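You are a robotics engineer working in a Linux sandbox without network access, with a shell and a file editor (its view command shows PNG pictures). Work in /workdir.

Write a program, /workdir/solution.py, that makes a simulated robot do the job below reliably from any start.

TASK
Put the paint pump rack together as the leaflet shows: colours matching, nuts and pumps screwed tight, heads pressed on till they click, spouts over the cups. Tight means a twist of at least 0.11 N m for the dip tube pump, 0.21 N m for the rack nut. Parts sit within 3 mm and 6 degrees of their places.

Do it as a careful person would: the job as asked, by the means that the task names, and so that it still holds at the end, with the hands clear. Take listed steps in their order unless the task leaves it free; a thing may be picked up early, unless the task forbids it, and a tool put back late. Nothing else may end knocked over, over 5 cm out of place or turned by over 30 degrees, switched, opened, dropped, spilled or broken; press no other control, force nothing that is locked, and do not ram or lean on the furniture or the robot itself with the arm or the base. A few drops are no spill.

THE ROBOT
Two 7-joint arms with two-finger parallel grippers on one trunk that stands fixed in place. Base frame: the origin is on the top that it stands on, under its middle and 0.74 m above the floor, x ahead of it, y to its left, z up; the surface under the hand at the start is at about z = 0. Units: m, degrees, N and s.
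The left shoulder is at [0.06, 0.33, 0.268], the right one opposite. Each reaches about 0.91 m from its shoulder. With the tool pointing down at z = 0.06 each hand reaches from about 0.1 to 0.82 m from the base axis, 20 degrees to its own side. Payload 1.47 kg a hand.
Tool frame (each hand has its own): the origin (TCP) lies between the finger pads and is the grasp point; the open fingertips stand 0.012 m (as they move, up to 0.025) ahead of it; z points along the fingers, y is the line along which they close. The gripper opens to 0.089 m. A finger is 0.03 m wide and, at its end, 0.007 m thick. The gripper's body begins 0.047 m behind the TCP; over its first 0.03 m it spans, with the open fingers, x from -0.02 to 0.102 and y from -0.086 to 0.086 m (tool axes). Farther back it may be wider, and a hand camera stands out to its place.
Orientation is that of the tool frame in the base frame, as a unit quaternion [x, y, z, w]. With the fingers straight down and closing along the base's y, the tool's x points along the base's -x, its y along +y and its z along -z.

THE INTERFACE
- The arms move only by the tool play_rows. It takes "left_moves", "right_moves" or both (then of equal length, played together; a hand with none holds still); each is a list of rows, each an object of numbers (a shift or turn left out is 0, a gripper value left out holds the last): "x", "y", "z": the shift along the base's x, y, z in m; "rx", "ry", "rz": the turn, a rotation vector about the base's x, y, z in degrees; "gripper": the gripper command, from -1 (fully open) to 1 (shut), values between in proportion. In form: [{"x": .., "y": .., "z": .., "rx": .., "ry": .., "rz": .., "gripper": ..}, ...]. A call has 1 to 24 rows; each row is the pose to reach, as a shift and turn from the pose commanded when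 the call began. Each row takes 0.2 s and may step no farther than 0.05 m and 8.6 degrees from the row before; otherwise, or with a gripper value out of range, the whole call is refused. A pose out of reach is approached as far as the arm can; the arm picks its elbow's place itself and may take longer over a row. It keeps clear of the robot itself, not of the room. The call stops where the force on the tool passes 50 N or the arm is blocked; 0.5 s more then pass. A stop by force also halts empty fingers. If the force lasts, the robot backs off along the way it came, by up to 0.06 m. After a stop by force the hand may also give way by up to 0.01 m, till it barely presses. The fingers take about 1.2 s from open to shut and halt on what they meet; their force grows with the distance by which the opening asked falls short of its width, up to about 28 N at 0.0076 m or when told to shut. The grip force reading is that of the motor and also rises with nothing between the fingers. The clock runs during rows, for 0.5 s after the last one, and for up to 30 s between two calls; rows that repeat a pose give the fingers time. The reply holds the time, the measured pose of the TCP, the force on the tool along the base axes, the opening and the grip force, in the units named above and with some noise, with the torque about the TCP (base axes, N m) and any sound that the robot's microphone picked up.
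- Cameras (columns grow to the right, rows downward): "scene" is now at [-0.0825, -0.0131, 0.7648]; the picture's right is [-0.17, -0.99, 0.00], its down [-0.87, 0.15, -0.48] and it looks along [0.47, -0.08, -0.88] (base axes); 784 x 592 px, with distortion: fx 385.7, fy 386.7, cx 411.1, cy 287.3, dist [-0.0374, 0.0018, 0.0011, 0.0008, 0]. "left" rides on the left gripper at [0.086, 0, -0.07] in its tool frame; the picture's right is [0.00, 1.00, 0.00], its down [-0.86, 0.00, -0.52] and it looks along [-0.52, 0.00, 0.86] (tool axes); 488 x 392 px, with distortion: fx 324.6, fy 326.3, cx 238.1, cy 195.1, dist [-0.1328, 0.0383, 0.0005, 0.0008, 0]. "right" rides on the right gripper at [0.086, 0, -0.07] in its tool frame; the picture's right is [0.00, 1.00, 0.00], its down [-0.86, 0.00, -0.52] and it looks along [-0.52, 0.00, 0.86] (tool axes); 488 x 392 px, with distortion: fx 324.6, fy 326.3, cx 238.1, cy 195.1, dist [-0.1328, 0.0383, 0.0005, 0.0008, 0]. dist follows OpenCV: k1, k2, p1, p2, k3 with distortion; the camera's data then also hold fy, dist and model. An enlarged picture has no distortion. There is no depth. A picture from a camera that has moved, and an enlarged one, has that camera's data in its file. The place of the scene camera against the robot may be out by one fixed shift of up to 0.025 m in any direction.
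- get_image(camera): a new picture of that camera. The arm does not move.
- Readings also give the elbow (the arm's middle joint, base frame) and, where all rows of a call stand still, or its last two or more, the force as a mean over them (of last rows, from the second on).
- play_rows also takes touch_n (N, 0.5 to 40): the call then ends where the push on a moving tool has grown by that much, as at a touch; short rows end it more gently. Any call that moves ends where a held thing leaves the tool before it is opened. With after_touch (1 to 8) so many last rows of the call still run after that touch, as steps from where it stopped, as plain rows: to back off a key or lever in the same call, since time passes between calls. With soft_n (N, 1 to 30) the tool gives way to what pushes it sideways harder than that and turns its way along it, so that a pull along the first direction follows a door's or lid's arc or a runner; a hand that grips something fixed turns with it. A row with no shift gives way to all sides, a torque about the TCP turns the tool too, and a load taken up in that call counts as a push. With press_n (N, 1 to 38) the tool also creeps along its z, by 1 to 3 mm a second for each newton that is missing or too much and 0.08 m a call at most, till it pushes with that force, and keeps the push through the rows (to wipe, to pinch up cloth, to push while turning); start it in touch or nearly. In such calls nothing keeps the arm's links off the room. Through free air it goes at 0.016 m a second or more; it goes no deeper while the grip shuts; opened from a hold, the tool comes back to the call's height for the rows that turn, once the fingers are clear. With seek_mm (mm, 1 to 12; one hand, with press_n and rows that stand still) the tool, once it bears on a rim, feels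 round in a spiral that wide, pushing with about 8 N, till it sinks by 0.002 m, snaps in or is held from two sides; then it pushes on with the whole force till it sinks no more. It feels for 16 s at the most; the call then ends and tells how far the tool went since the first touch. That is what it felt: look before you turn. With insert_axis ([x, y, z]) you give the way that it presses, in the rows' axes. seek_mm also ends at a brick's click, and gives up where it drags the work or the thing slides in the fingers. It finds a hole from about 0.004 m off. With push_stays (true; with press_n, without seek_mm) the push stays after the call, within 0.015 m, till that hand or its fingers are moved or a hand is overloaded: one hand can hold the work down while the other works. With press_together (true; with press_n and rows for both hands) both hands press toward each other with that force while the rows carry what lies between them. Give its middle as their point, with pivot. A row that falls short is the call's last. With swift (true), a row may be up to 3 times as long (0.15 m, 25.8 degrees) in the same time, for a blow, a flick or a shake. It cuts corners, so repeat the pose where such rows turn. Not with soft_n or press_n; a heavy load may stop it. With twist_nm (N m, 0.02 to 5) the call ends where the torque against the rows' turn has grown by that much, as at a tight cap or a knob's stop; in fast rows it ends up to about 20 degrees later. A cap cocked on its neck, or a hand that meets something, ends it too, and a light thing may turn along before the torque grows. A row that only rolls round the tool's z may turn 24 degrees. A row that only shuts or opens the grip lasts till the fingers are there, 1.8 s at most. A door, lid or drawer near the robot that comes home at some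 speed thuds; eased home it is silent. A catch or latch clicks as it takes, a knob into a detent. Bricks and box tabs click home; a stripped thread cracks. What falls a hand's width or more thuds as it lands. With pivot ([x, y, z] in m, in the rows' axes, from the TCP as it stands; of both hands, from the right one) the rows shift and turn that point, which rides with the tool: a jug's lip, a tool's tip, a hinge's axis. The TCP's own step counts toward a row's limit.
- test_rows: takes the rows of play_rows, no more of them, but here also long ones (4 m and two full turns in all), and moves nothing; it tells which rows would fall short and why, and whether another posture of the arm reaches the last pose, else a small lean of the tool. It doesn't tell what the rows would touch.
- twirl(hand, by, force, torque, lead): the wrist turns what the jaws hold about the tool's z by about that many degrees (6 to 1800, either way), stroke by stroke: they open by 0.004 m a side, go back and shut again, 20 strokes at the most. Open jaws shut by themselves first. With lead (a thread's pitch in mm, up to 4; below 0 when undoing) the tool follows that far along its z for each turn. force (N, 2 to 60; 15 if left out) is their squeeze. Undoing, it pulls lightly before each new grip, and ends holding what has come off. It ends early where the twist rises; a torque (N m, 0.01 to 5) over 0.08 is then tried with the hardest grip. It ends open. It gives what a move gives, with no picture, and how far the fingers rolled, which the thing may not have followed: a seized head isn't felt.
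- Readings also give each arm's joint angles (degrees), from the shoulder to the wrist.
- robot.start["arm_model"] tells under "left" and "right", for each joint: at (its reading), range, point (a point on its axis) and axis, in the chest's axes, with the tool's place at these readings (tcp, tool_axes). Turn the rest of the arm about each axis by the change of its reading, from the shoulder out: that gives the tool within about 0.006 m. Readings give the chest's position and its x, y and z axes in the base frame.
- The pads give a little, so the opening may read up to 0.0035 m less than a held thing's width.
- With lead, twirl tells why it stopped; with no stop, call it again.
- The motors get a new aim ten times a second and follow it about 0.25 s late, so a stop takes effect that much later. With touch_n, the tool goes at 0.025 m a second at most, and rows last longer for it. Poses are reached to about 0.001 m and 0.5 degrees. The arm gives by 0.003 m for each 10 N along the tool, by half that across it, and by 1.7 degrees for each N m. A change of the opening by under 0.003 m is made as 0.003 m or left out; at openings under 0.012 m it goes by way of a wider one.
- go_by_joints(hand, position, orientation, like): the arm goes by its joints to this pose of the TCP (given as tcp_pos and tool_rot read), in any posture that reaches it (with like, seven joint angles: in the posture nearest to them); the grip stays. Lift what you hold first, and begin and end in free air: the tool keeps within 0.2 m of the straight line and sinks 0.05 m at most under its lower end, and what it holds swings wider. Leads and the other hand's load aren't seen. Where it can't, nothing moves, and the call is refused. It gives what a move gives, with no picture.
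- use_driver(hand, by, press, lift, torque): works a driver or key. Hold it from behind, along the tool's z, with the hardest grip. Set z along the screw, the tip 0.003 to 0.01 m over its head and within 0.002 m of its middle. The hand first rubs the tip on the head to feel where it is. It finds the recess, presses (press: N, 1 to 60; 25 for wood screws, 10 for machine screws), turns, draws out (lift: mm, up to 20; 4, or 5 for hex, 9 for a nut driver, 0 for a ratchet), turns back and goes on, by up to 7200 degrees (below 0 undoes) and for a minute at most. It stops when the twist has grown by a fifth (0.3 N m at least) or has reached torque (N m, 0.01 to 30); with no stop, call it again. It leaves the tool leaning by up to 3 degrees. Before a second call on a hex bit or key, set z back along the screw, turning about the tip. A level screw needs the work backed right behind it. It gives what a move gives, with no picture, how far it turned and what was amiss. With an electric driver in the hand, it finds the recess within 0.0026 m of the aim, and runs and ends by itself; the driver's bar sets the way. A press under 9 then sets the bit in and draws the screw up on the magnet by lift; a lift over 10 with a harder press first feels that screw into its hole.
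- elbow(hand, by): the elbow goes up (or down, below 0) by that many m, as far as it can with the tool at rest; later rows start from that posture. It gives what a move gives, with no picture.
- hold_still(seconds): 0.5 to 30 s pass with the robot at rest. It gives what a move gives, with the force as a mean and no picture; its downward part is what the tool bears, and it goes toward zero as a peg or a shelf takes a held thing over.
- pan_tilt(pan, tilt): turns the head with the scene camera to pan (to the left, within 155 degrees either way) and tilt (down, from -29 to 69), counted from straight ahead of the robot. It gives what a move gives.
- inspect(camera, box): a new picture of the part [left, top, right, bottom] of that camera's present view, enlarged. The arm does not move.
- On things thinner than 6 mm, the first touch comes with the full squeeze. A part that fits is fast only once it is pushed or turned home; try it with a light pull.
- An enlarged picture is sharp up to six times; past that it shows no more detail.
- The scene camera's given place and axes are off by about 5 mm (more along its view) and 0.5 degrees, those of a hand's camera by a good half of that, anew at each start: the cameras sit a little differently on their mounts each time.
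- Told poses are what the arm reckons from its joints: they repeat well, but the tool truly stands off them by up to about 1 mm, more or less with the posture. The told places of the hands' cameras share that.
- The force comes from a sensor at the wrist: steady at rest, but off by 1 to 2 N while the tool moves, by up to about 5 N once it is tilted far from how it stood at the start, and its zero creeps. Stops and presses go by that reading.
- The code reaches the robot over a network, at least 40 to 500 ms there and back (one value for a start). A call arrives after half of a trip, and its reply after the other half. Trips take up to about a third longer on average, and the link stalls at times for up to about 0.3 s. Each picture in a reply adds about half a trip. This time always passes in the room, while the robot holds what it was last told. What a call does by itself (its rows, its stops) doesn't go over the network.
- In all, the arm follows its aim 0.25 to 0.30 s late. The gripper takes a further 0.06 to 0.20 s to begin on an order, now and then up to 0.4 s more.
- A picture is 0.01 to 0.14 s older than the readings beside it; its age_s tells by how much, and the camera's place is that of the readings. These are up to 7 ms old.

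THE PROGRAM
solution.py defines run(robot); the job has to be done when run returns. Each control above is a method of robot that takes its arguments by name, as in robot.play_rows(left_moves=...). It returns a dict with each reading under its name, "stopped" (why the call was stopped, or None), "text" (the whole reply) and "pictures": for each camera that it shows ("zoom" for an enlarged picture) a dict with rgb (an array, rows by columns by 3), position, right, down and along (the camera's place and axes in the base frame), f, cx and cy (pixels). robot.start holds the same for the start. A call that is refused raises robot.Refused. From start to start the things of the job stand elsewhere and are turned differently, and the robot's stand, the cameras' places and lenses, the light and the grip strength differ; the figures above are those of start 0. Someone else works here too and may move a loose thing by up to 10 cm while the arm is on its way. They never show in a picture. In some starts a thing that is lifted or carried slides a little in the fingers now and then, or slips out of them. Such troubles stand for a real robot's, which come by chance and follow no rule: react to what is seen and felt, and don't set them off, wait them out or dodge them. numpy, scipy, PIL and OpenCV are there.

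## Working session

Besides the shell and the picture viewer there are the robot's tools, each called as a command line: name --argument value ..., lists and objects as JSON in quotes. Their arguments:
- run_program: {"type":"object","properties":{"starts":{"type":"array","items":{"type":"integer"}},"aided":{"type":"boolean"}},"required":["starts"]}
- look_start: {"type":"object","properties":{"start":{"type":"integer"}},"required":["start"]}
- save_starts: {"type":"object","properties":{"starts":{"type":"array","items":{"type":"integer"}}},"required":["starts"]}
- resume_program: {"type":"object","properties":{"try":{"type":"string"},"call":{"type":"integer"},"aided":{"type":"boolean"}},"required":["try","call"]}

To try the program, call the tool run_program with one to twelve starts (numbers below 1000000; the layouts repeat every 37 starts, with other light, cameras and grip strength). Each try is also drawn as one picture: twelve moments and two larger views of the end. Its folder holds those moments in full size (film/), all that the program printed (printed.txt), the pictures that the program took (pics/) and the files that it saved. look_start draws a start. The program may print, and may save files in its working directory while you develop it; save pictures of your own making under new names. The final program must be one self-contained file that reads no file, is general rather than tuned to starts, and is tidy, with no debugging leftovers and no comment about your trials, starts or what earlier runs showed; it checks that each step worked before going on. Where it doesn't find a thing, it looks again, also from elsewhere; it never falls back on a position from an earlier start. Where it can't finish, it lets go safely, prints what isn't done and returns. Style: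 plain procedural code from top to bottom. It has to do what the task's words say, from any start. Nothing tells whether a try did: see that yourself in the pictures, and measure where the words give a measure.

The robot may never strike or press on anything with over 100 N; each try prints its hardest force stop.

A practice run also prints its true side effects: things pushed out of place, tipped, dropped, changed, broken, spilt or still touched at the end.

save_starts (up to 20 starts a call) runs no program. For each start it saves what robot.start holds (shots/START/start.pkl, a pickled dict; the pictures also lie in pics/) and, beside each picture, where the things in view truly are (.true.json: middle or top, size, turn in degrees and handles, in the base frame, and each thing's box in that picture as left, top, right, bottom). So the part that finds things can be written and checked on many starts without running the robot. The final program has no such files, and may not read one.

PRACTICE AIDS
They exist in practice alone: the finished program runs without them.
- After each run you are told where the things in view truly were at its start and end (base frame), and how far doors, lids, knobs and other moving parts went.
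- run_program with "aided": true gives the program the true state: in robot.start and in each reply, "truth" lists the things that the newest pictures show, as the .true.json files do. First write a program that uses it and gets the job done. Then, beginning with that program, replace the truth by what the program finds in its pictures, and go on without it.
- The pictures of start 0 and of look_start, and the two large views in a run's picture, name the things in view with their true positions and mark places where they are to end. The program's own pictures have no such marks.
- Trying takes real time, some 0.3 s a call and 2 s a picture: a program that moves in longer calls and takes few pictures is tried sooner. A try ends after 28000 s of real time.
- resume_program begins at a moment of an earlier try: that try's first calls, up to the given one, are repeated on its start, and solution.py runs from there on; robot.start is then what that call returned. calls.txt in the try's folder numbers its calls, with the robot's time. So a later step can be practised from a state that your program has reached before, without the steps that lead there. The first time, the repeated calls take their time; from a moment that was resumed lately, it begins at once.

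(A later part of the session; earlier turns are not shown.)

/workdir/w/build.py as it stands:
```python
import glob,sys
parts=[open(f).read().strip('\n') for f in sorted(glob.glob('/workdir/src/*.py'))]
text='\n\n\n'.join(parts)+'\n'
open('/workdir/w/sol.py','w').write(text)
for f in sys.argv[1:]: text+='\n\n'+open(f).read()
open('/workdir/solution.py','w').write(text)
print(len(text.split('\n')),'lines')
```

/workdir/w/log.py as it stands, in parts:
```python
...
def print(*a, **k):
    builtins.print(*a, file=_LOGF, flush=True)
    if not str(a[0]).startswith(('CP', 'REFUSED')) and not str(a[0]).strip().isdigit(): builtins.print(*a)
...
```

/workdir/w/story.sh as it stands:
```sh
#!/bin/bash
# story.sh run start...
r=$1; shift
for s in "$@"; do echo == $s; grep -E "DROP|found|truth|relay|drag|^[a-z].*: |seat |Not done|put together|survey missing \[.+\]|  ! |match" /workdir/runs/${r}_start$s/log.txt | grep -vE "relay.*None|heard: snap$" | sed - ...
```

resume_program --try "042_start3012" --call 1037

```text
start 3012: the program ran to its end; ended at 2923 s after 334 calls; force stops 0; side effects: none; picture: runs/047_start3012/film.png
truly, at the start (base frame, m): pump rack base middle [0.414, -0.113, 0.066], turned -94.0 degrees; square bottle middle [0.247, 0.239, 0.061], turned 26.0 degrees; drip cup middle [0.469, 0.123, 0.02], turned -2.0 degrees; square bottle middle [0.52, 0.206, 0.061], turned -137.0 degrees; drip cup middle [0.195, -0.172, 0.02], turned -131.0 degrees; square bottle middle [0.27, 0.07, 0.061], turned 93.0 degrees; drip cup middle [0.168, 0.126, 0.02], turned -135.0 degrees; neck plate middle [0.27, -0.163, 0.004], turned -90.0 degrees; dip tube pump middle [0.112, -0.197, 0.015], turned -40.0 degrees; dip tube pump middle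 [0.542, -0.369, 0.015], turned 159.0 degrees; pump head middle [0.343, -0.391, 0.014], turned 19.0 degrees; dip tube pump middle [0.447, -0.557, 0.015], turned -71.0 degrees; pump head middle [0.343, -0.588, 0.014], turned 56.0 degrees; rack nut middle [0.162, 0.001, 0.01], turned -82.0 degrees; rack nut middle [0.122, -0.1, 0.01], turned -91.0 degrees; drying stand middle [0.464, -0.435, 0.054], turned -84.0 degrees
truly, at the end (base frame, m): pump rack base middle [0.379, -0.112, 0.066], turned -91.0 degrees; square bottle middle [0.405, -0.028, 0.078], turned -1.0 degrees; drip cup middle [0.347, -0.027, 0.037], turned 74.0 degrees; square bottle middle [0.402, -0.113, 0.078], turned -91.0 degrees; drip cup middle [0.344, -0.197, 0.037], turned -129.0 degrees; square bottle middle [0.402, -0.198, 0.078], turned 89.0 degrees; drip cup middle [0.217, 0.087, 0.018], turned 18.0 degrees; neck plate middle [0.403, -0.113, 0.118], turned -91.0 degrees; dip tube pump middle [0.405, -0.028, 0.102], turned -54.0 degrees; pump head middle [0.382, -0.028, 0.173], turned -92.0 degrees; dip tube pump middle [0.402, -0.113, 0.102], turned 125.0 degrees; pump head middle [0.379, -0.112, 0.174], turned -91.0 degrees; dip tube pump middle [0.402, -0.198, 0.102], turned 153.0 degrees; pump head middle [0.343, -0.588, 0.014], turned 56.0 degrees; rack nut middle [0.406, 0.037, 0.132], turned 135.0 degrees; rack nut middle [0.4, -0.263, 0.132], turned -29.0 degrees
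yellow head: the fingers do not get round the yellow head
yellow head: the fingers do not get round the yellow head
missing []
```

```bash
cd /workdir/w; ./story.sh 047 3012 | grep -v match | head -30; python3 build.py; awk 'length>100 {print FILENAME": "FNR": "length}' ../src/*.py; python3 - <<'EOF'
import ast,re,collections
src=open('/workdir/w/sol.py').read(); t=ast.parse(src)
names=[n.name for n in t.body if isinstance(n,(ast.FunctionDef,ast.ClassDef))]
for n in t.body:
    if isinstance(n,ast.Assign):
        names+=[x.id for tg in n.targets for x in ast.walk(tg) if isinstance(x,ast.Name)]
loads=collections.Counter(x.id for x in ast.walk(t) if isinstance(x,ast.Name) and isinstance(x.ctx,ast.Load))
print('unused',[n for n in names if not loads[n]], 'dups',[n for n,c in collections.Counter(names).items() if c>1])
import builtins
for f in t.body:
    if isinstance(f,ast.FunctionDef):
        st={x.id for x in ast.walk(f) if isinstance(x,ast.Name) and isinstance(x.ctx,ast.Store)}|{a.arg for x in ast.walk(f) if isinstance(x,ast.arguments) for a in x.args+x.kwonlyargs+[y for y in (x.vararg,x.kwarg) if y]}|{x.name for x in ast.walk(f) if isinstance(x,ast.ExceptHandler) and x.name}
        ld={x.id for x in ast.walk(f) if isinstance(x,ast.Name) and isinstance(x.ctx,ast.Load)}
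        un=st-ld-{'_'}; und=ld-st-set(names)-set(dir(builtins))-{'np','cv2','Rotation','itertools','functools','contextlib'}; sh=st&set(names)
        if un or und or sh: print(f.name,'unused',un or '','undefined',und or '','shadows',sh or '')
EOF
```

```text
== 3012
 2226 drag yellow head None
 2317 found rack [ 0.403 -0.113 0. ] [ 0. -0. 1.]
 2317 drag rack for yellow head True
 2317 plan yellow head relay z 0.028 tilt 177 ('left', 4.4, 0.007, 0.008, 'lean', 180)
 2342 drag yellow head ('left', array([-0.047, 0.215, 0. ]))
 2436 found yellow head [ 0.503 -0.043 0.025] [-0.01 0. -1. ]
 2436 plan yellow head relay z 0.027 tilt 179 ('left', 4.1, 0.014, 0.008, 'lean', 180)
 2456 drag yellow head ('right', array([-0.031, 0.218, 0. ]))
 2553 found yellow head [ 0.494 -0.054 0.024] [ 0. 0.01 -1. ]
 2553 plan yellow head relay z 0.027 tilt 180 ('right', 2.9, 0.014, 0.026, 'lean', 180)
 2616 plan yellow head relay z 0.015 tilt 90 ('left', 5.2, 0.014, 0.026, 'lean', 150, 'way', [0.03, 0.0, 0.03])
 2653 ! in row 2 (left hand): touch
yellow head: the fingers do not get round the yellow head
 2656 plan yellow head relay z 0.015 tilt 90 ('right', 8.0, 0.014, 0.026, 'lean', 150, 'way', [0.03, 0.0, 0.03])
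 2694 ! in row 2 (right hand): touch
yellow head: the fingers do not get round the yellow head
 2697 plan yellow head relay z 0.033 tilt 90 ('left', 5.0, 0.014, 0.026, 'lean', 150)
REFUSED go_by_joints it found no way there; nothing moved
 2761 plan yellow head relay z 0.002 tilt 25 ('left', 7.4, 0.014, 0.008, 'lean', 80)
 2783 plan yellow head relay z 0.002 tilt 25 ('right', 7.4, 0.014, 0.008, 'lean', 80)
 2917 SEAT yellow head
2317 lines
../src/50_camera.py: 12: 101
../src/70_find.py: 54: 102
../src/70_find.py: 62: 102
../src/70_find.py: 95: 102
../src/70_find.py: 110: 101
../src/70_find.py: 113: 103
../src/75_watch.py: 56: 103
../src/80_plan.py: 106: 103
../src/80_plan.py: 164: 101
../src/80_plan.py: 184: 102
../src/90_job.py: 13: 103
../src/90_job.py: 138: 102
../src/90_job.py: 271: 101
unused ['run'] dups []
postures unused  undefined  shadows {'roll'}
camera_pose unused  undefined  shadows {'picture'}
as_view unused  undefined  shadows {'picture'}
aim_camera unused  undefined  shadows {'roll'}
fit unused  undefined  shadows {'calibrate'}
rolled_views unused  undefined  shadows {'roll'}
grips_of unused  undefined  shadows {'holds'}
plan_pick unused  undefined  shadows {'holds'}
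resting_places unused  undefined  shadows {'stances'}
feel_in unused  undefined  shadows {'ring'}
```

```bash
cd /workdir; ls; ls src w runs | head -150; wc -l src/*.py solution.py
```

```text
pics
runs
shots
solution.py
src
start0
w
runs:
003_start0
004_start0
005_start0
006_start0
007_start0
008_start0
009_start12
010_start0
011_start0
011_start21
012_start0
013_start0
014_start21
014_start3
014_start33
015_start116
015_start156
015_start201
015_start246
015_start287
015_start325
015_start364
015_start38
015_start78
016_start0
017_start0
017_start116
017_start38
017_start78
018_start0
019_start0
020_start0
021_start0
022_start0
023_start0
024_start0
025_start0
026_start0
027_start0
028_start0
029_start0
030_start0
030_start2
030_start4
030_start6
031_start1
031_start16
031_start20
031_start21
031_start26
031_start29
031_start3
031_start32
031_start33
031_start5
032_start32
033_start32
034_start10
034_start11
034_start8
034_start9
035_start21
036_start1
037_start1
038_start1012
038_start1013
038_start1014
038_start1015
039_start21
040_start100
040_start103
040_start106
040_start107
040_start75
040_start98
041_start2005
041_start2011
041_start2015
041_start3011
041_start3012
041_start3015
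042_start3012
043_start414
043_start420
043_start421
043_start424
043_start425
043_start426
043_start429
043_start430
043_start432
043_start434
044_start432
045_start3012
046_start3012
047_start3012

src:
10_head.py
20_shapes.py
25_looks.py
30_arm.py
40_motion.py
50_camera.py
60_see.py
70_find.py
75_watch.py
80_plan.py
85_handle.py
90_job.py

w:
__pycache__
aid.py
bias.py
brief.sh
build.py
cams0.pkl
cams1.pkl
dev.py
dr.py
drops.py
drops2.py
e1.py
e2.py
e3.py
e4.py
e5.py
e6.py
e7.py
ed.py
fallen_8.bak
fallen_8.pkl
fallen_9.bak
fallen_9.pkl
geo.py
holds.pkl
log.py
m.png
m2.png
meas0.pkl
montage.py
o1.txt
o2.txt
off.py
p1.py
p2.py
p3.py
p4.py
   118 src/10_head.py
   130 src/20_shapes.py
   150 src/25_looks.py
   201 src/30_arm.py
   143 src/40_motion.py
   119 src/50_camera.py
   295 src/60_see.py
   187 src/70_find.py
   160 src/75_watch.py
   247 src/80_plan.py
   153 src/85_handle.py
   397 src/90_job.py
  2316 solution.py
  4616 total
```

```bash
cd /workdir; cat src/10_head.py src/20_shapes.py src/25_looks.py
```

```text
"""Puts the paint pump rack together: bottles, neck plate, nuts, pumps, cups, heads.

Poses are 4 x 4 matrices in the base frame, lengths are in metres and angles in degrees.
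Every thing is found by laying its outline over pictures, and every move is checked against
a model of the things, the room and the robot before it is made.
"""
import contextlib
import functools
import itertools

import cv2
import numpy as np
from scipy.spatial.transform import Rotation

X, Y, Z = np.eye(3)
HANDS = ("left", "right")
OTHER = {"left": "right", "right": "left"}
MIRROR = {"left": -1, "right": 1}
COLOURS = ("red", "yellow", "blue")
FULL_OPEN = 0.0888
PARKED = np.array([90.0, -8, 0, 28, 0, 0, 0])
RANDOM = np.random.default_rng(0)

ROBOT = {}   # the link to the robot, its last reading, arm models and camera corrections
THINGS = {}  # name -> kind, colour and pose of every thing that has been found
HELD = {}    # hand -> name of the thing that it holds, and that thing's pose in the tool frame


class Trouble(Exception):
    """A step did not go as planned."""


def first(plans):
    return next(filter(None, plans), None)


# ---------------------------------------------------------------- geometry

def dot(a, b):
    return np.einsum("...i,...i", a, b)


def length(v):
    return np.sqrt(dot(v, v))


def unit(v):
    return v / np.maximum(length(v), 1e-12)[..., None]


def shift(x=0.0, y=0.0, z=0.0):
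    x, y, z = np.broadcast_arrays(x, y, z)
    pose = np.tile(np.eye(4), x.shape + (1, 1))
    pose[..., :3, 3] = np.stack([x, y, z], -1)
    return pose


def turn(axis, degrees):
    angle = np.radians(np.asarray(degrees, float))[..., None, None]
    k = np.cross(np.eye(3), axis)
    pose = np.tile(np.eye(4), angle.shape[:-2] + (1, 1))
    pose[..., :3, :3] += np.sin(angle) * k + (1 - np.cos(angle)) * (k @ k)
    return pose


def place_of(pose):
    return pose[..., :3, 3]


def moved(pose, by):
    by = np.asarray(by, float)
    return shift(by[..., 0], by[..., 1], by[..., 2]) @ pose


def rotated(pose, vectors):
    return vectors @ np.swapaxes(pose[..., :3, :3], -1, -2)


def carried(pose, points):
    return rotated(pose, points) + pose[..., None, :3, 3]


def twisted(pose, by, rotation_vector):
    """The pose shifted, and turned about its own origin; both are given in base axes."""
    result = moved(pose, by)
    result[:3, :3] = Rotation.from_rotvec(rotation_vector).as_matrix() @ pose[:3, :3]
    return result


def difference(target, pose):
    """The shift, and the turn as a rotation vector in degrees, that lead to the target."""
    spin = Rotation.from_matrix(target[:3, :3] @ pose[:3, :3].T).as_rotvec(degrees=True)
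    return place_of(target) - place_of(pose), spin


def distance(a, b):
    return length(place_of(a) - place_of(b))


def alike(a, b, reach, degrees):
    """Whether the poses are within that distance and angle of each other."""
    trace = (a[..., :3, :3] * b[..., :3, :3]).sum((-1, -2))
    return (distance(a, b) < reach) & (trace > 1 + 2 * np.cos(np.radians(degrees)))


def angle_between(a, b):
    return np.degrees(np.arccos(np.clip(dot(unit(a), unit(b)), -1, 1)))


def heading(vector):
    return np.degrees(np.arctan2(vector[..., 1], vector[..., 0]))


def combinations(*values):
    """All combinations of the values, as one flat array for each argument."""
    return [grid.ravel() for grid in np.meshgrid(*values, indexing="ij")]


# ---------------------------------------------------------------- shapes
# A solid is a pose, half sizes and the radius by which its edges along z are rounded.

def block(x, y, z, rounding=0.0):
    low, high = np.sort([x, y, z]).T
    return shift(*(low + high) / 2), (high - low) / 2, rounding


def rod(radius, z, x=0.0, y=0.0):
    return block((x - radius, x + radius), (y - radius, y + radius), z, radius)


def placed(pose, solids):
    return [(pose @ at, half, rounding) for at, half, rounding in solids]


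def both(half):
    return -half, half


# The rack's origin lies on the table under its middle pocket, with the cup rings toward -x.
POCKET_Y = {"red": 0.085, "yellow": 0.0, "blue": -0.085}
POST_Y = (0.15, -0.15)
RING_X = -0.058
BASE_TOP, POCKET_TOP, RING_TOP = 0.017, 0.0378, 0.0253
POST_TOP, PLATE_TOP, STUD_TOP = 0.114, 0.122, 0.131
BOTTLE_HEIGHT = 0.122
NECK_TOP = BASE_TOP + BOTTLE_HEIGHT
TUBE_LENGTH, COLLAR_TOP, STEM_TOP = 0.091, 0.0215, 0.0485
STAND_TOP, STAND_HOLES = 0.107, (-0.065, 0, 0.065)
LEAFLET_LEAN = 30.0

# For each kind: its height on the finished rack, the height at which it comes to rest before
# it is screwed or pressed home, the height at which it may first touch, and its play sideways.
FITS = {"bottle": (BASE_TOP, BASE_TOP, POCKET_TOP, 0.0018),
        "plate": (POST_TOP, POST_TOP, NECK_TOP, 0.0012),
        "nut": (PLATE_TOP, STUD_TOP, STUD_TOP, 0.0013),
        "pump": (0.124, 0.1315, NECK_TOP + TUBE_LENGTH, 0.0009),
        "cup": (BASE_TOP, BASE_TOP, RING_TOP, 0.0015),
        "head": (0.160, 0.171, 0.1725, 0.0014)}

# Things stand on their origin. A pump's origin is the middle of its collar's lower rim,
# a head's spout points along x, and the leaflet's origin is the middle of its lower edge.
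SOLIDS = {
    "rack": [block((-0.090, 0.042), both(0.17), (0, BASE_TOP))]
    + [block(both(0.031), (y - 0.031, y + 0.031), (0, POCKET_TOP)) for y in POCKET_Y.values()]
    + [rod(0.021, (0, RING_TOP), RING_X, y) for y in POCKET_Y.values()]
    + [rod(0.008, (0, POST_TOP), 0, y) for y in POST_Y]
    + [rod(0.004, (POST_TOP, STUD_TOP), 0, y) for y in POST_Y],
    "bottle": [block(both(0.026), both(0.026), (0, 0.094), 0.005),
               rod(0.0135, (0.094, BOTTLE_HEIGHT))],
    "plate": [solid for side in (1, -1) for solid in (
        block((0.015 * side, 0.0235 * side), both(0.168), (0, 0.008)),
        block(both(0.015), (0.015 * side, 0.07 * side), (0, 0.008)),
        block(both(0.015), (0.1 * side, 0.143 * side), (0, 0.008)))],
    "nut": [rod(0.009, (0, 0.006)), rod(0.0155, (0.006, 0.020))],
    "pump": [rod(0.019, (0, COLLAR_TOP)), rod(0.008, (-0.028, 0.028)),
             rod(0.0045, (0.028, STEM_TOP)), rod(0.003, (-TUBE_LENGTH, -0.028))],
    "cup": [rod(0.0175, (0, 0.02)), rod(0.020, (0.02, 0.04))],
    "head": [rod(0.013, (0, 0.02)), rod(0.015, (0.02, 0.027)), rod(0.005, (0.008, 0.02), 0.056)]
    + placed(shift(z=0.019) @ turn(Y, 90), [rod(0.004, (0.012, 0.057))]),
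    "stand": [block(both(0.041), both(0.11), (0, 0.012)),
              block(both(0.025), both(0.11), (0.098, STAND_TOP)),
              block(both(0.025), both(0.11), (0.045, 0.052)),
              block(both(0.025), (0.1, 0.11), (0, STAND_TOP)),
              block(both(0.025), (-0.11, -0.1), (0, STAND_TOP))],
    "leaflet": placed(turn(Y, LEAFLET_LEAN), [block((-0.004, 0.06), both(0.212), (0, 0.303))]),
}
MAST = [rod(0.048, (0, 0.09)), block((-0.11, 0.075), both(0.036), (0.085, 0.125))] + placed(
    shift(z=0.11) @ turn(Y, -15.5), [rod(0.024, (0, 0.62))]) + [
    block((-0.2, -0.03), both(0.08), (0.68, 0.85))]
TABLE = [block(both(2.0), both(2.0), (-0.5, 0))]


def balls_in(solid, radius):
    """Balls (x, y, z, radius) that line a solid from within."""
    at, half, rounding = solid
    radius = min(radius, half.min())
    inner = half - radius
    counts = np.ceil(2 * inner / max(1.3 * radius, 0.0075) - 1e-6).astype(int) + 1
    points = np.stack(combinations(*map(np.linspace, -inner, inner, counts)), -1)
    points = points[(np.abs(points) >= inner - 1e-9).any(1)]
    if rounding > radius:
        core = np.clip(points[:, :2], rounding - half[:2], half[:2] - rounding)
        out = points[:, :2] - core
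        points[:, :2] = core + unit(out) * np.minimum(length(out), rounding - radius)[:, None]
    return np.c_[carried(at, points), np.full(len(points), radius)]


def ball_row(start, end, radius, count):
    points = np.moveaxis(np.linspace(start, end, count), 0, -2)
    return np.concatenate([points, np.full(points.shape[:-1] + (1,), radius)], -1)


def balls_at(pose, balls):
    points = carried(pose, balls[:, :3])
    return np.concatenate([points, np.broadcast_to(balls[:, 3:], points.shape[:-1] + (1,))], -1)


@functools.cache
def thing_balls(kind):
    return np.concatenate([balls_in(solid, 0.012) for solid in SOLIDS[kind]])


def fingertip(opening):
    """How far the fingertips stand ahead of the TCP; they swing on links."""
    return np.sqrt(0.055 ** 2 - (opening / 2 - 0.0089) ** 2) - 0.030


@functools.lru_cache(16)
def hand_balls(opening):
    """The gripper and its camera, in the tool frame."""
    y, tip = opening / 2, fingertip(opening)
    knuckle = (0, y + 0.044, tip - 0.067)
    finger = np.concatenate([
        balls_in(block(both(0.015), (y, y + 0.007), (tip - 0.037, tip)), 0.0005),
        balls_in(block(both(0.009), (y + 0.007, y + 0.014), (tip - 0.040, tip - 0.009)), 0.003),
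        balls_in(block(both(0.016), (y + 0.001, y + 0.018), (tip - 0.050, tip - 0.034)), 0.008),
        ball_row((0, y + 0.014, tip - 0.042), knuckle, 0.008, 5),
        ball_row(knuckle, (0, 0.045, -0.078), 0.008, 4)])
    return np.concatenate([
        finger, finger * (1, -1, 1, 1),
        balls_in(block((-0.024, 0.031), both(0.053), (-0.085, -0.046)), 0.014),
        balls_in(block(both(0.038), both(0.05), (-0.165, -0.075)), 0.028),
        balls_in(block((-0.058, -0.028), both(0.017), (-0.122, -0.078)), 0.011),
        balls_in(block((0.072, 0.108), both(0.017), (-0.098, -0.061)), 0.012),
        ball_row((0.04, 0, -0.117), (0.072, 0, -0.094), 0.008, 4),
        [(0, 0.042, -0.16, 0.012)]])


# ---------------------------------------------------------------- looks
# An outline is a table of points on edges. An edge shows where just one of its two faces is
# turned to the eye; its tint says how its inner side differs in colour from its outer one.
# An edge with a radius stands for the flank of a round body, and lies on that body's axis.

TINTS = {"any": (0, 0, 0), "light": (0.58, 0.58, 0.58), "dark": (-0.58, -0.58, -0.58),
         "red": (0.8, -0.4, -0.4), "yellow": (0.4, 0.4, -0.8), "blue": (-0.6, -0.2, 0.8),
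         "wood": (0.7, 0, -0.7)}
NONE = np.zeros(3)


def edge_rows(points, tangents, face, other, out, tint, radius=0.0, slope=0.0):
    columns = np.broadcast_arrays(points, tangents, face, other, out, TINTS[tint])
    return np.column_stack([*columns, radius * np.ones(len(points)), np.full(len(points), slope)])


def ring(radius, z, tint, role="top", x=0.0, y=0.0, count=24):
    """A circle round z: a mark on a face, or the rim or the foot of a round body."""
    out = rotated(turn(Z, (np.arange(count) + 0.5) * 360 / count), X[None])[:, 0]
    face, other = {"top": (Z, NONE), "bottom": (-Z, NONE), "rim": (Z, out), "foot": (-Z, out)}[role]
    return edge_rows((x, y, z) + radius * out, np.cross(Z, out), face, other, out, tint)


def flanks(start, end, radii, tint, count=6):
    start, end = np.array(start, float), np.array(end, float)
    slope = (radii[1] - radii[0]) / length(end - start)
    return np.concatenate([
        edge_rows(np.linspace(start, end, count), unit(end - start), Z + X, -Z - X, NONE, tint,
                  side * np.linspace(*radii, count), slope) for side in (1, -1)])


def box_edges(solid, tint, spacing, marks=()):
    """A block's outline; the edges round the faces named in marks show as printed lines."""
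    at, half, rounding = solid
    rows = []
    for a, b in itertools.combinations([*np.eye(3), *-np.eye(3)], 2):
        tangent = np.cross(a, b)
        if not tangent.any():
            continue
        span = np.abs(tangent) @ half
        steps = np.linspace(-0.8, 0.8, max(round(2 * span / spacing), 2))[:, None] * span
        radius = rounding * abs(tangent[2])
        points = carried(at, (a + b) * (half - radius) + steps * tangent)
        marked = [face for face in marks if max(face @ a, face @ b) > 0]
        if marks and not marked:
            continue
        faces = (marked[0], NONE, a + b - marked[0]) if marked else (a, b, a + b)
        rows.append(edge_rows(points, *rotated(at, np.array([tangent, *faces])), tint, radius))
    return np.concatenate(rows)


def patch(tint, x, y, z, normal=NONE):
    """Points at which a thing shows a colour; without a normal they show from all sides."""
    return tint, np.stack(combinations(x, y, z), -1), normal


@functools.cache
def looks_of(kind, colour):
    """A thing's outline and its patches of colour."""
    if kind == "rack":
        edges = [box_edges(block((-0.089, 0.041), both(0.1692), (0.003, BASE_TOP)), "dark", 0.02)]
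        patches = [patch("dark", (-0.07, -0.03, 0.02), (-0.13, -0.042, 0.042, 0.13), BASE_TOP, Z)]
        for tint, y in POCKET_Y.items():
            pocket = box_edges(block(both(0.0311), (y - 0.0311, y + 0.0311),
                                     (BASE_TOP, POCKET_TOP)), tint, 0.01)
            edges += [pocket[pocket[:, 2] > BASE_TOP + 0.002],
                      ring(0.0208, RING_TOP, "light", "rim", RING_X, y, 20)]
            patches += [patch(tint, both(0.029), (y - 0.015, y + 0.015), POCKET_TOP - 0.002),
                        patch(tint, both(0.015), (y - 0.029, y + 0.029), POCKET_TOP - 0.002)]
        edges += [flanks((0, y, 0.05), (0, y, 0.108), (0.008, 0.008), "any") for y in POST_Y]
    elif kind == "cup ring":
        edges = [ring(0.0209, RING_TOP, "light", "rim"), ring(0.0171, RING_TOP, "dark"),
                 ring(0.0207, BASE_TOP, "light", "foot")]
        patches = []
    elif kind == "bottle":
        label = (0.022, 0.0775)
        edges = [ring(0.0128, BOTTLE_HEIGHT, "light", "rim"), ring(0.0108, BOTTLE_HEIGHT, "dark"),
                 box_edges(block(both(0.026), both(0.018), label), colour, 0.012, (X, -X)),
                 box_edges(block(both(0.018), both(0.026), label), colour, 0.012, (Y, -Y))]
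        body = box_edges(block(both(0.026), both(0.026), (0.0006, 0.094), 0.008), "any", 0.012)
        edges.append(body[body[:, 2] < 0.09])
        patches = [patch(colour, *np.where(side[:2, None], 0.026 * side[:2, None], both(0.014)),
                         (0.028, 0.045, 0.072), side) for side in (X, -X, Y, -Y)]
    elif kind == "plate":
        slab = block(both(0.0235), both(0.168), (0, 0.008))
        edges = [box_edges(slab, "any", 0.012, (Z, -Z)), box_edges(slab, "any", 0.024, (X, -X))]
        for z, face in ((0.008, "top"), (0, "bottom")):
            edges += [ring(0.015, z, "any", face, y=y, count=16) for y in POCKET_Y.values()]
            edges += [ring(0.0045, z, "any", face, y=y, count=10) for y in POST_Y]
        patches = []
    elif kind == "nut":
        edges = [ring(0.006, 0.02, "yellow"), ring(0.0147, 0.019, "dark", "rim", count=20),
                 ring(0.0145, 0.006, "dark", "foot", count=20),
                 flanks(0.008 * Z, 0.017 * Z, (0.0156, 0.0156), "dark", 3),
                 flanks(0.001 * Z, 0.003 * Z, (0.009, 0.009), "dark", 2),
                 ring(0.009, 0, "dark", "foot", count=12)]
        patches = [patch("dark", both(0.0075), both(0.0075), z, side)
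                   for z, side in ((0.02, Z), (0.0065, -Z))]
        patches += [patch("dark", *0.015 * side[:2], 0.013, side) for side in (X, -X, Y, -Y)]
    elif kind == "pump":
        edges = [flanks(0.002 * Z, 0.014 * Z, (0.019, 0.019), colour),
                 ring(0.0183, 0, colour, "foot", count=16),
                 ring(0.0168, COLLAR_TOP - 0.001, colour, "rim", count=16),
                 flanks(-0.019 * Z, -0.004 * Z, (0.008, 0.008), "light", 4),
                 flanks(-0.029 * Z, -0.022 * Z, (0.0038, 0.007), "light", 2),
                 flanks(-0.088 * Z, -0.033 * Z, (0.0027, 0.0027), "light", 10),
                 flanks(0.03 * Z, 0.045 * Z, (0.0045, 0.0045), "light", 4),
                 ring(0.0035, STEM_TOP - 0.0003, "light", "rim", count=6),
                 ring(0.002, -TUBE_LENGTH, "light", "foot", count=4)]
        patches = [patch(colour, both(0.01), both(0.01), (0.007, 0.014))]
    elif kind == "cup":
        edges = [ring(0.0199, 0.0403, "light", "rim"), ring(0.0189, 0.0403, "dark"),
                 flanks(0.006 * Z, 0.035 * Z, (0.0157, 0.0192), "any", 4),
                 ring(0.0154, 0, "any", "foot", count=12)]
        patches = []
    elif kind == "head":
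        edges = [ring(0.0147, 0.0252, colour, "rim"), ring(0.0129, 0, colour, "foot", count=16),
                 flanks(0.002 * Z, 0.013 * Z, (0.0129, 0.0129), colour, 3),
                 flanks((0.02, 0, 0.0193), (0.049, 0, 0.0193), (0.0039, 0.0039), colour, 8),
                 flanks((0.0555, 0, 0.015), (0.0575, 0, 0.01), (0.0035, 0.0035), colour, 2)]
        patches = [patch(colour, both(0.007), both(0.007), 0.02),
                   patch(colour, (0.025, 0.035, 0.045, 0.052), 0, 0.0193)]
    elif kind == "stand":
        edges = [box_edges(SOLIDS["stand"][0], "wood", 0.02),
                 box_edges(SOLIDS["stand"][1], "any", 0.015, (Z,))]
        edges += [ring(0.009, STAND_TOP, "any", y=y, count=10) for y in STAND_HOLES]
        patches = [patch("wood", both(0.017), np.linspace(-0.1, 0.1, 6), STAND_TOP, Z)]
    else:
        sheet = placed(turn(Y, LEAFLET_LEAN), [block((0, 0.001), both(0.21), (0.002, 0.299))])
        edges, patches = [box_edges(sheet[0], "light", 0.015, (-X,))], []
    return np.concatenate(edges), patches


def outline(rows, eye):
    """The outline's points as seen from the eye, their outward normals, and which of them show."""
    points, tangent, face, other, out = (rows[:, i:i + 3] for i in range(0, 15, 3))
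    radius, slope = rows[:, 18:19], rows[:, 19:]
    sight = eye[..., None, :] - points
    along = dot(sight, tangent)[..., None]
    square = sight - along * tangent
    far = np.maximum(length(square), 1e-6)[..., None]
    side = np.cross(tangent, square / far)
    side *= np.sign(dot(side, out)[..., None] + 1e-6 * radius)
    lean = np.clip((np.abs(radius) + slope * along) / far, -1, 1)
    normals = lean * square / far + np.sqrt(1 - lean ** 2) * side
    sight = unit(sight)
    shows = np.where(other.any(1), (dot(sight, face) > 0) != (dot(sight, other) > 0),
                     dot(sight, face) > 0.2) & (np.abs(lean[..., 0]) < 0.8)
    shows &= (radius[:, 0] == 0) | (np.abs(dot(sight, tangent)) < 0.93)
    return points + np.abs(radius) * normals, unit(normals - slope * tangent), shows
```

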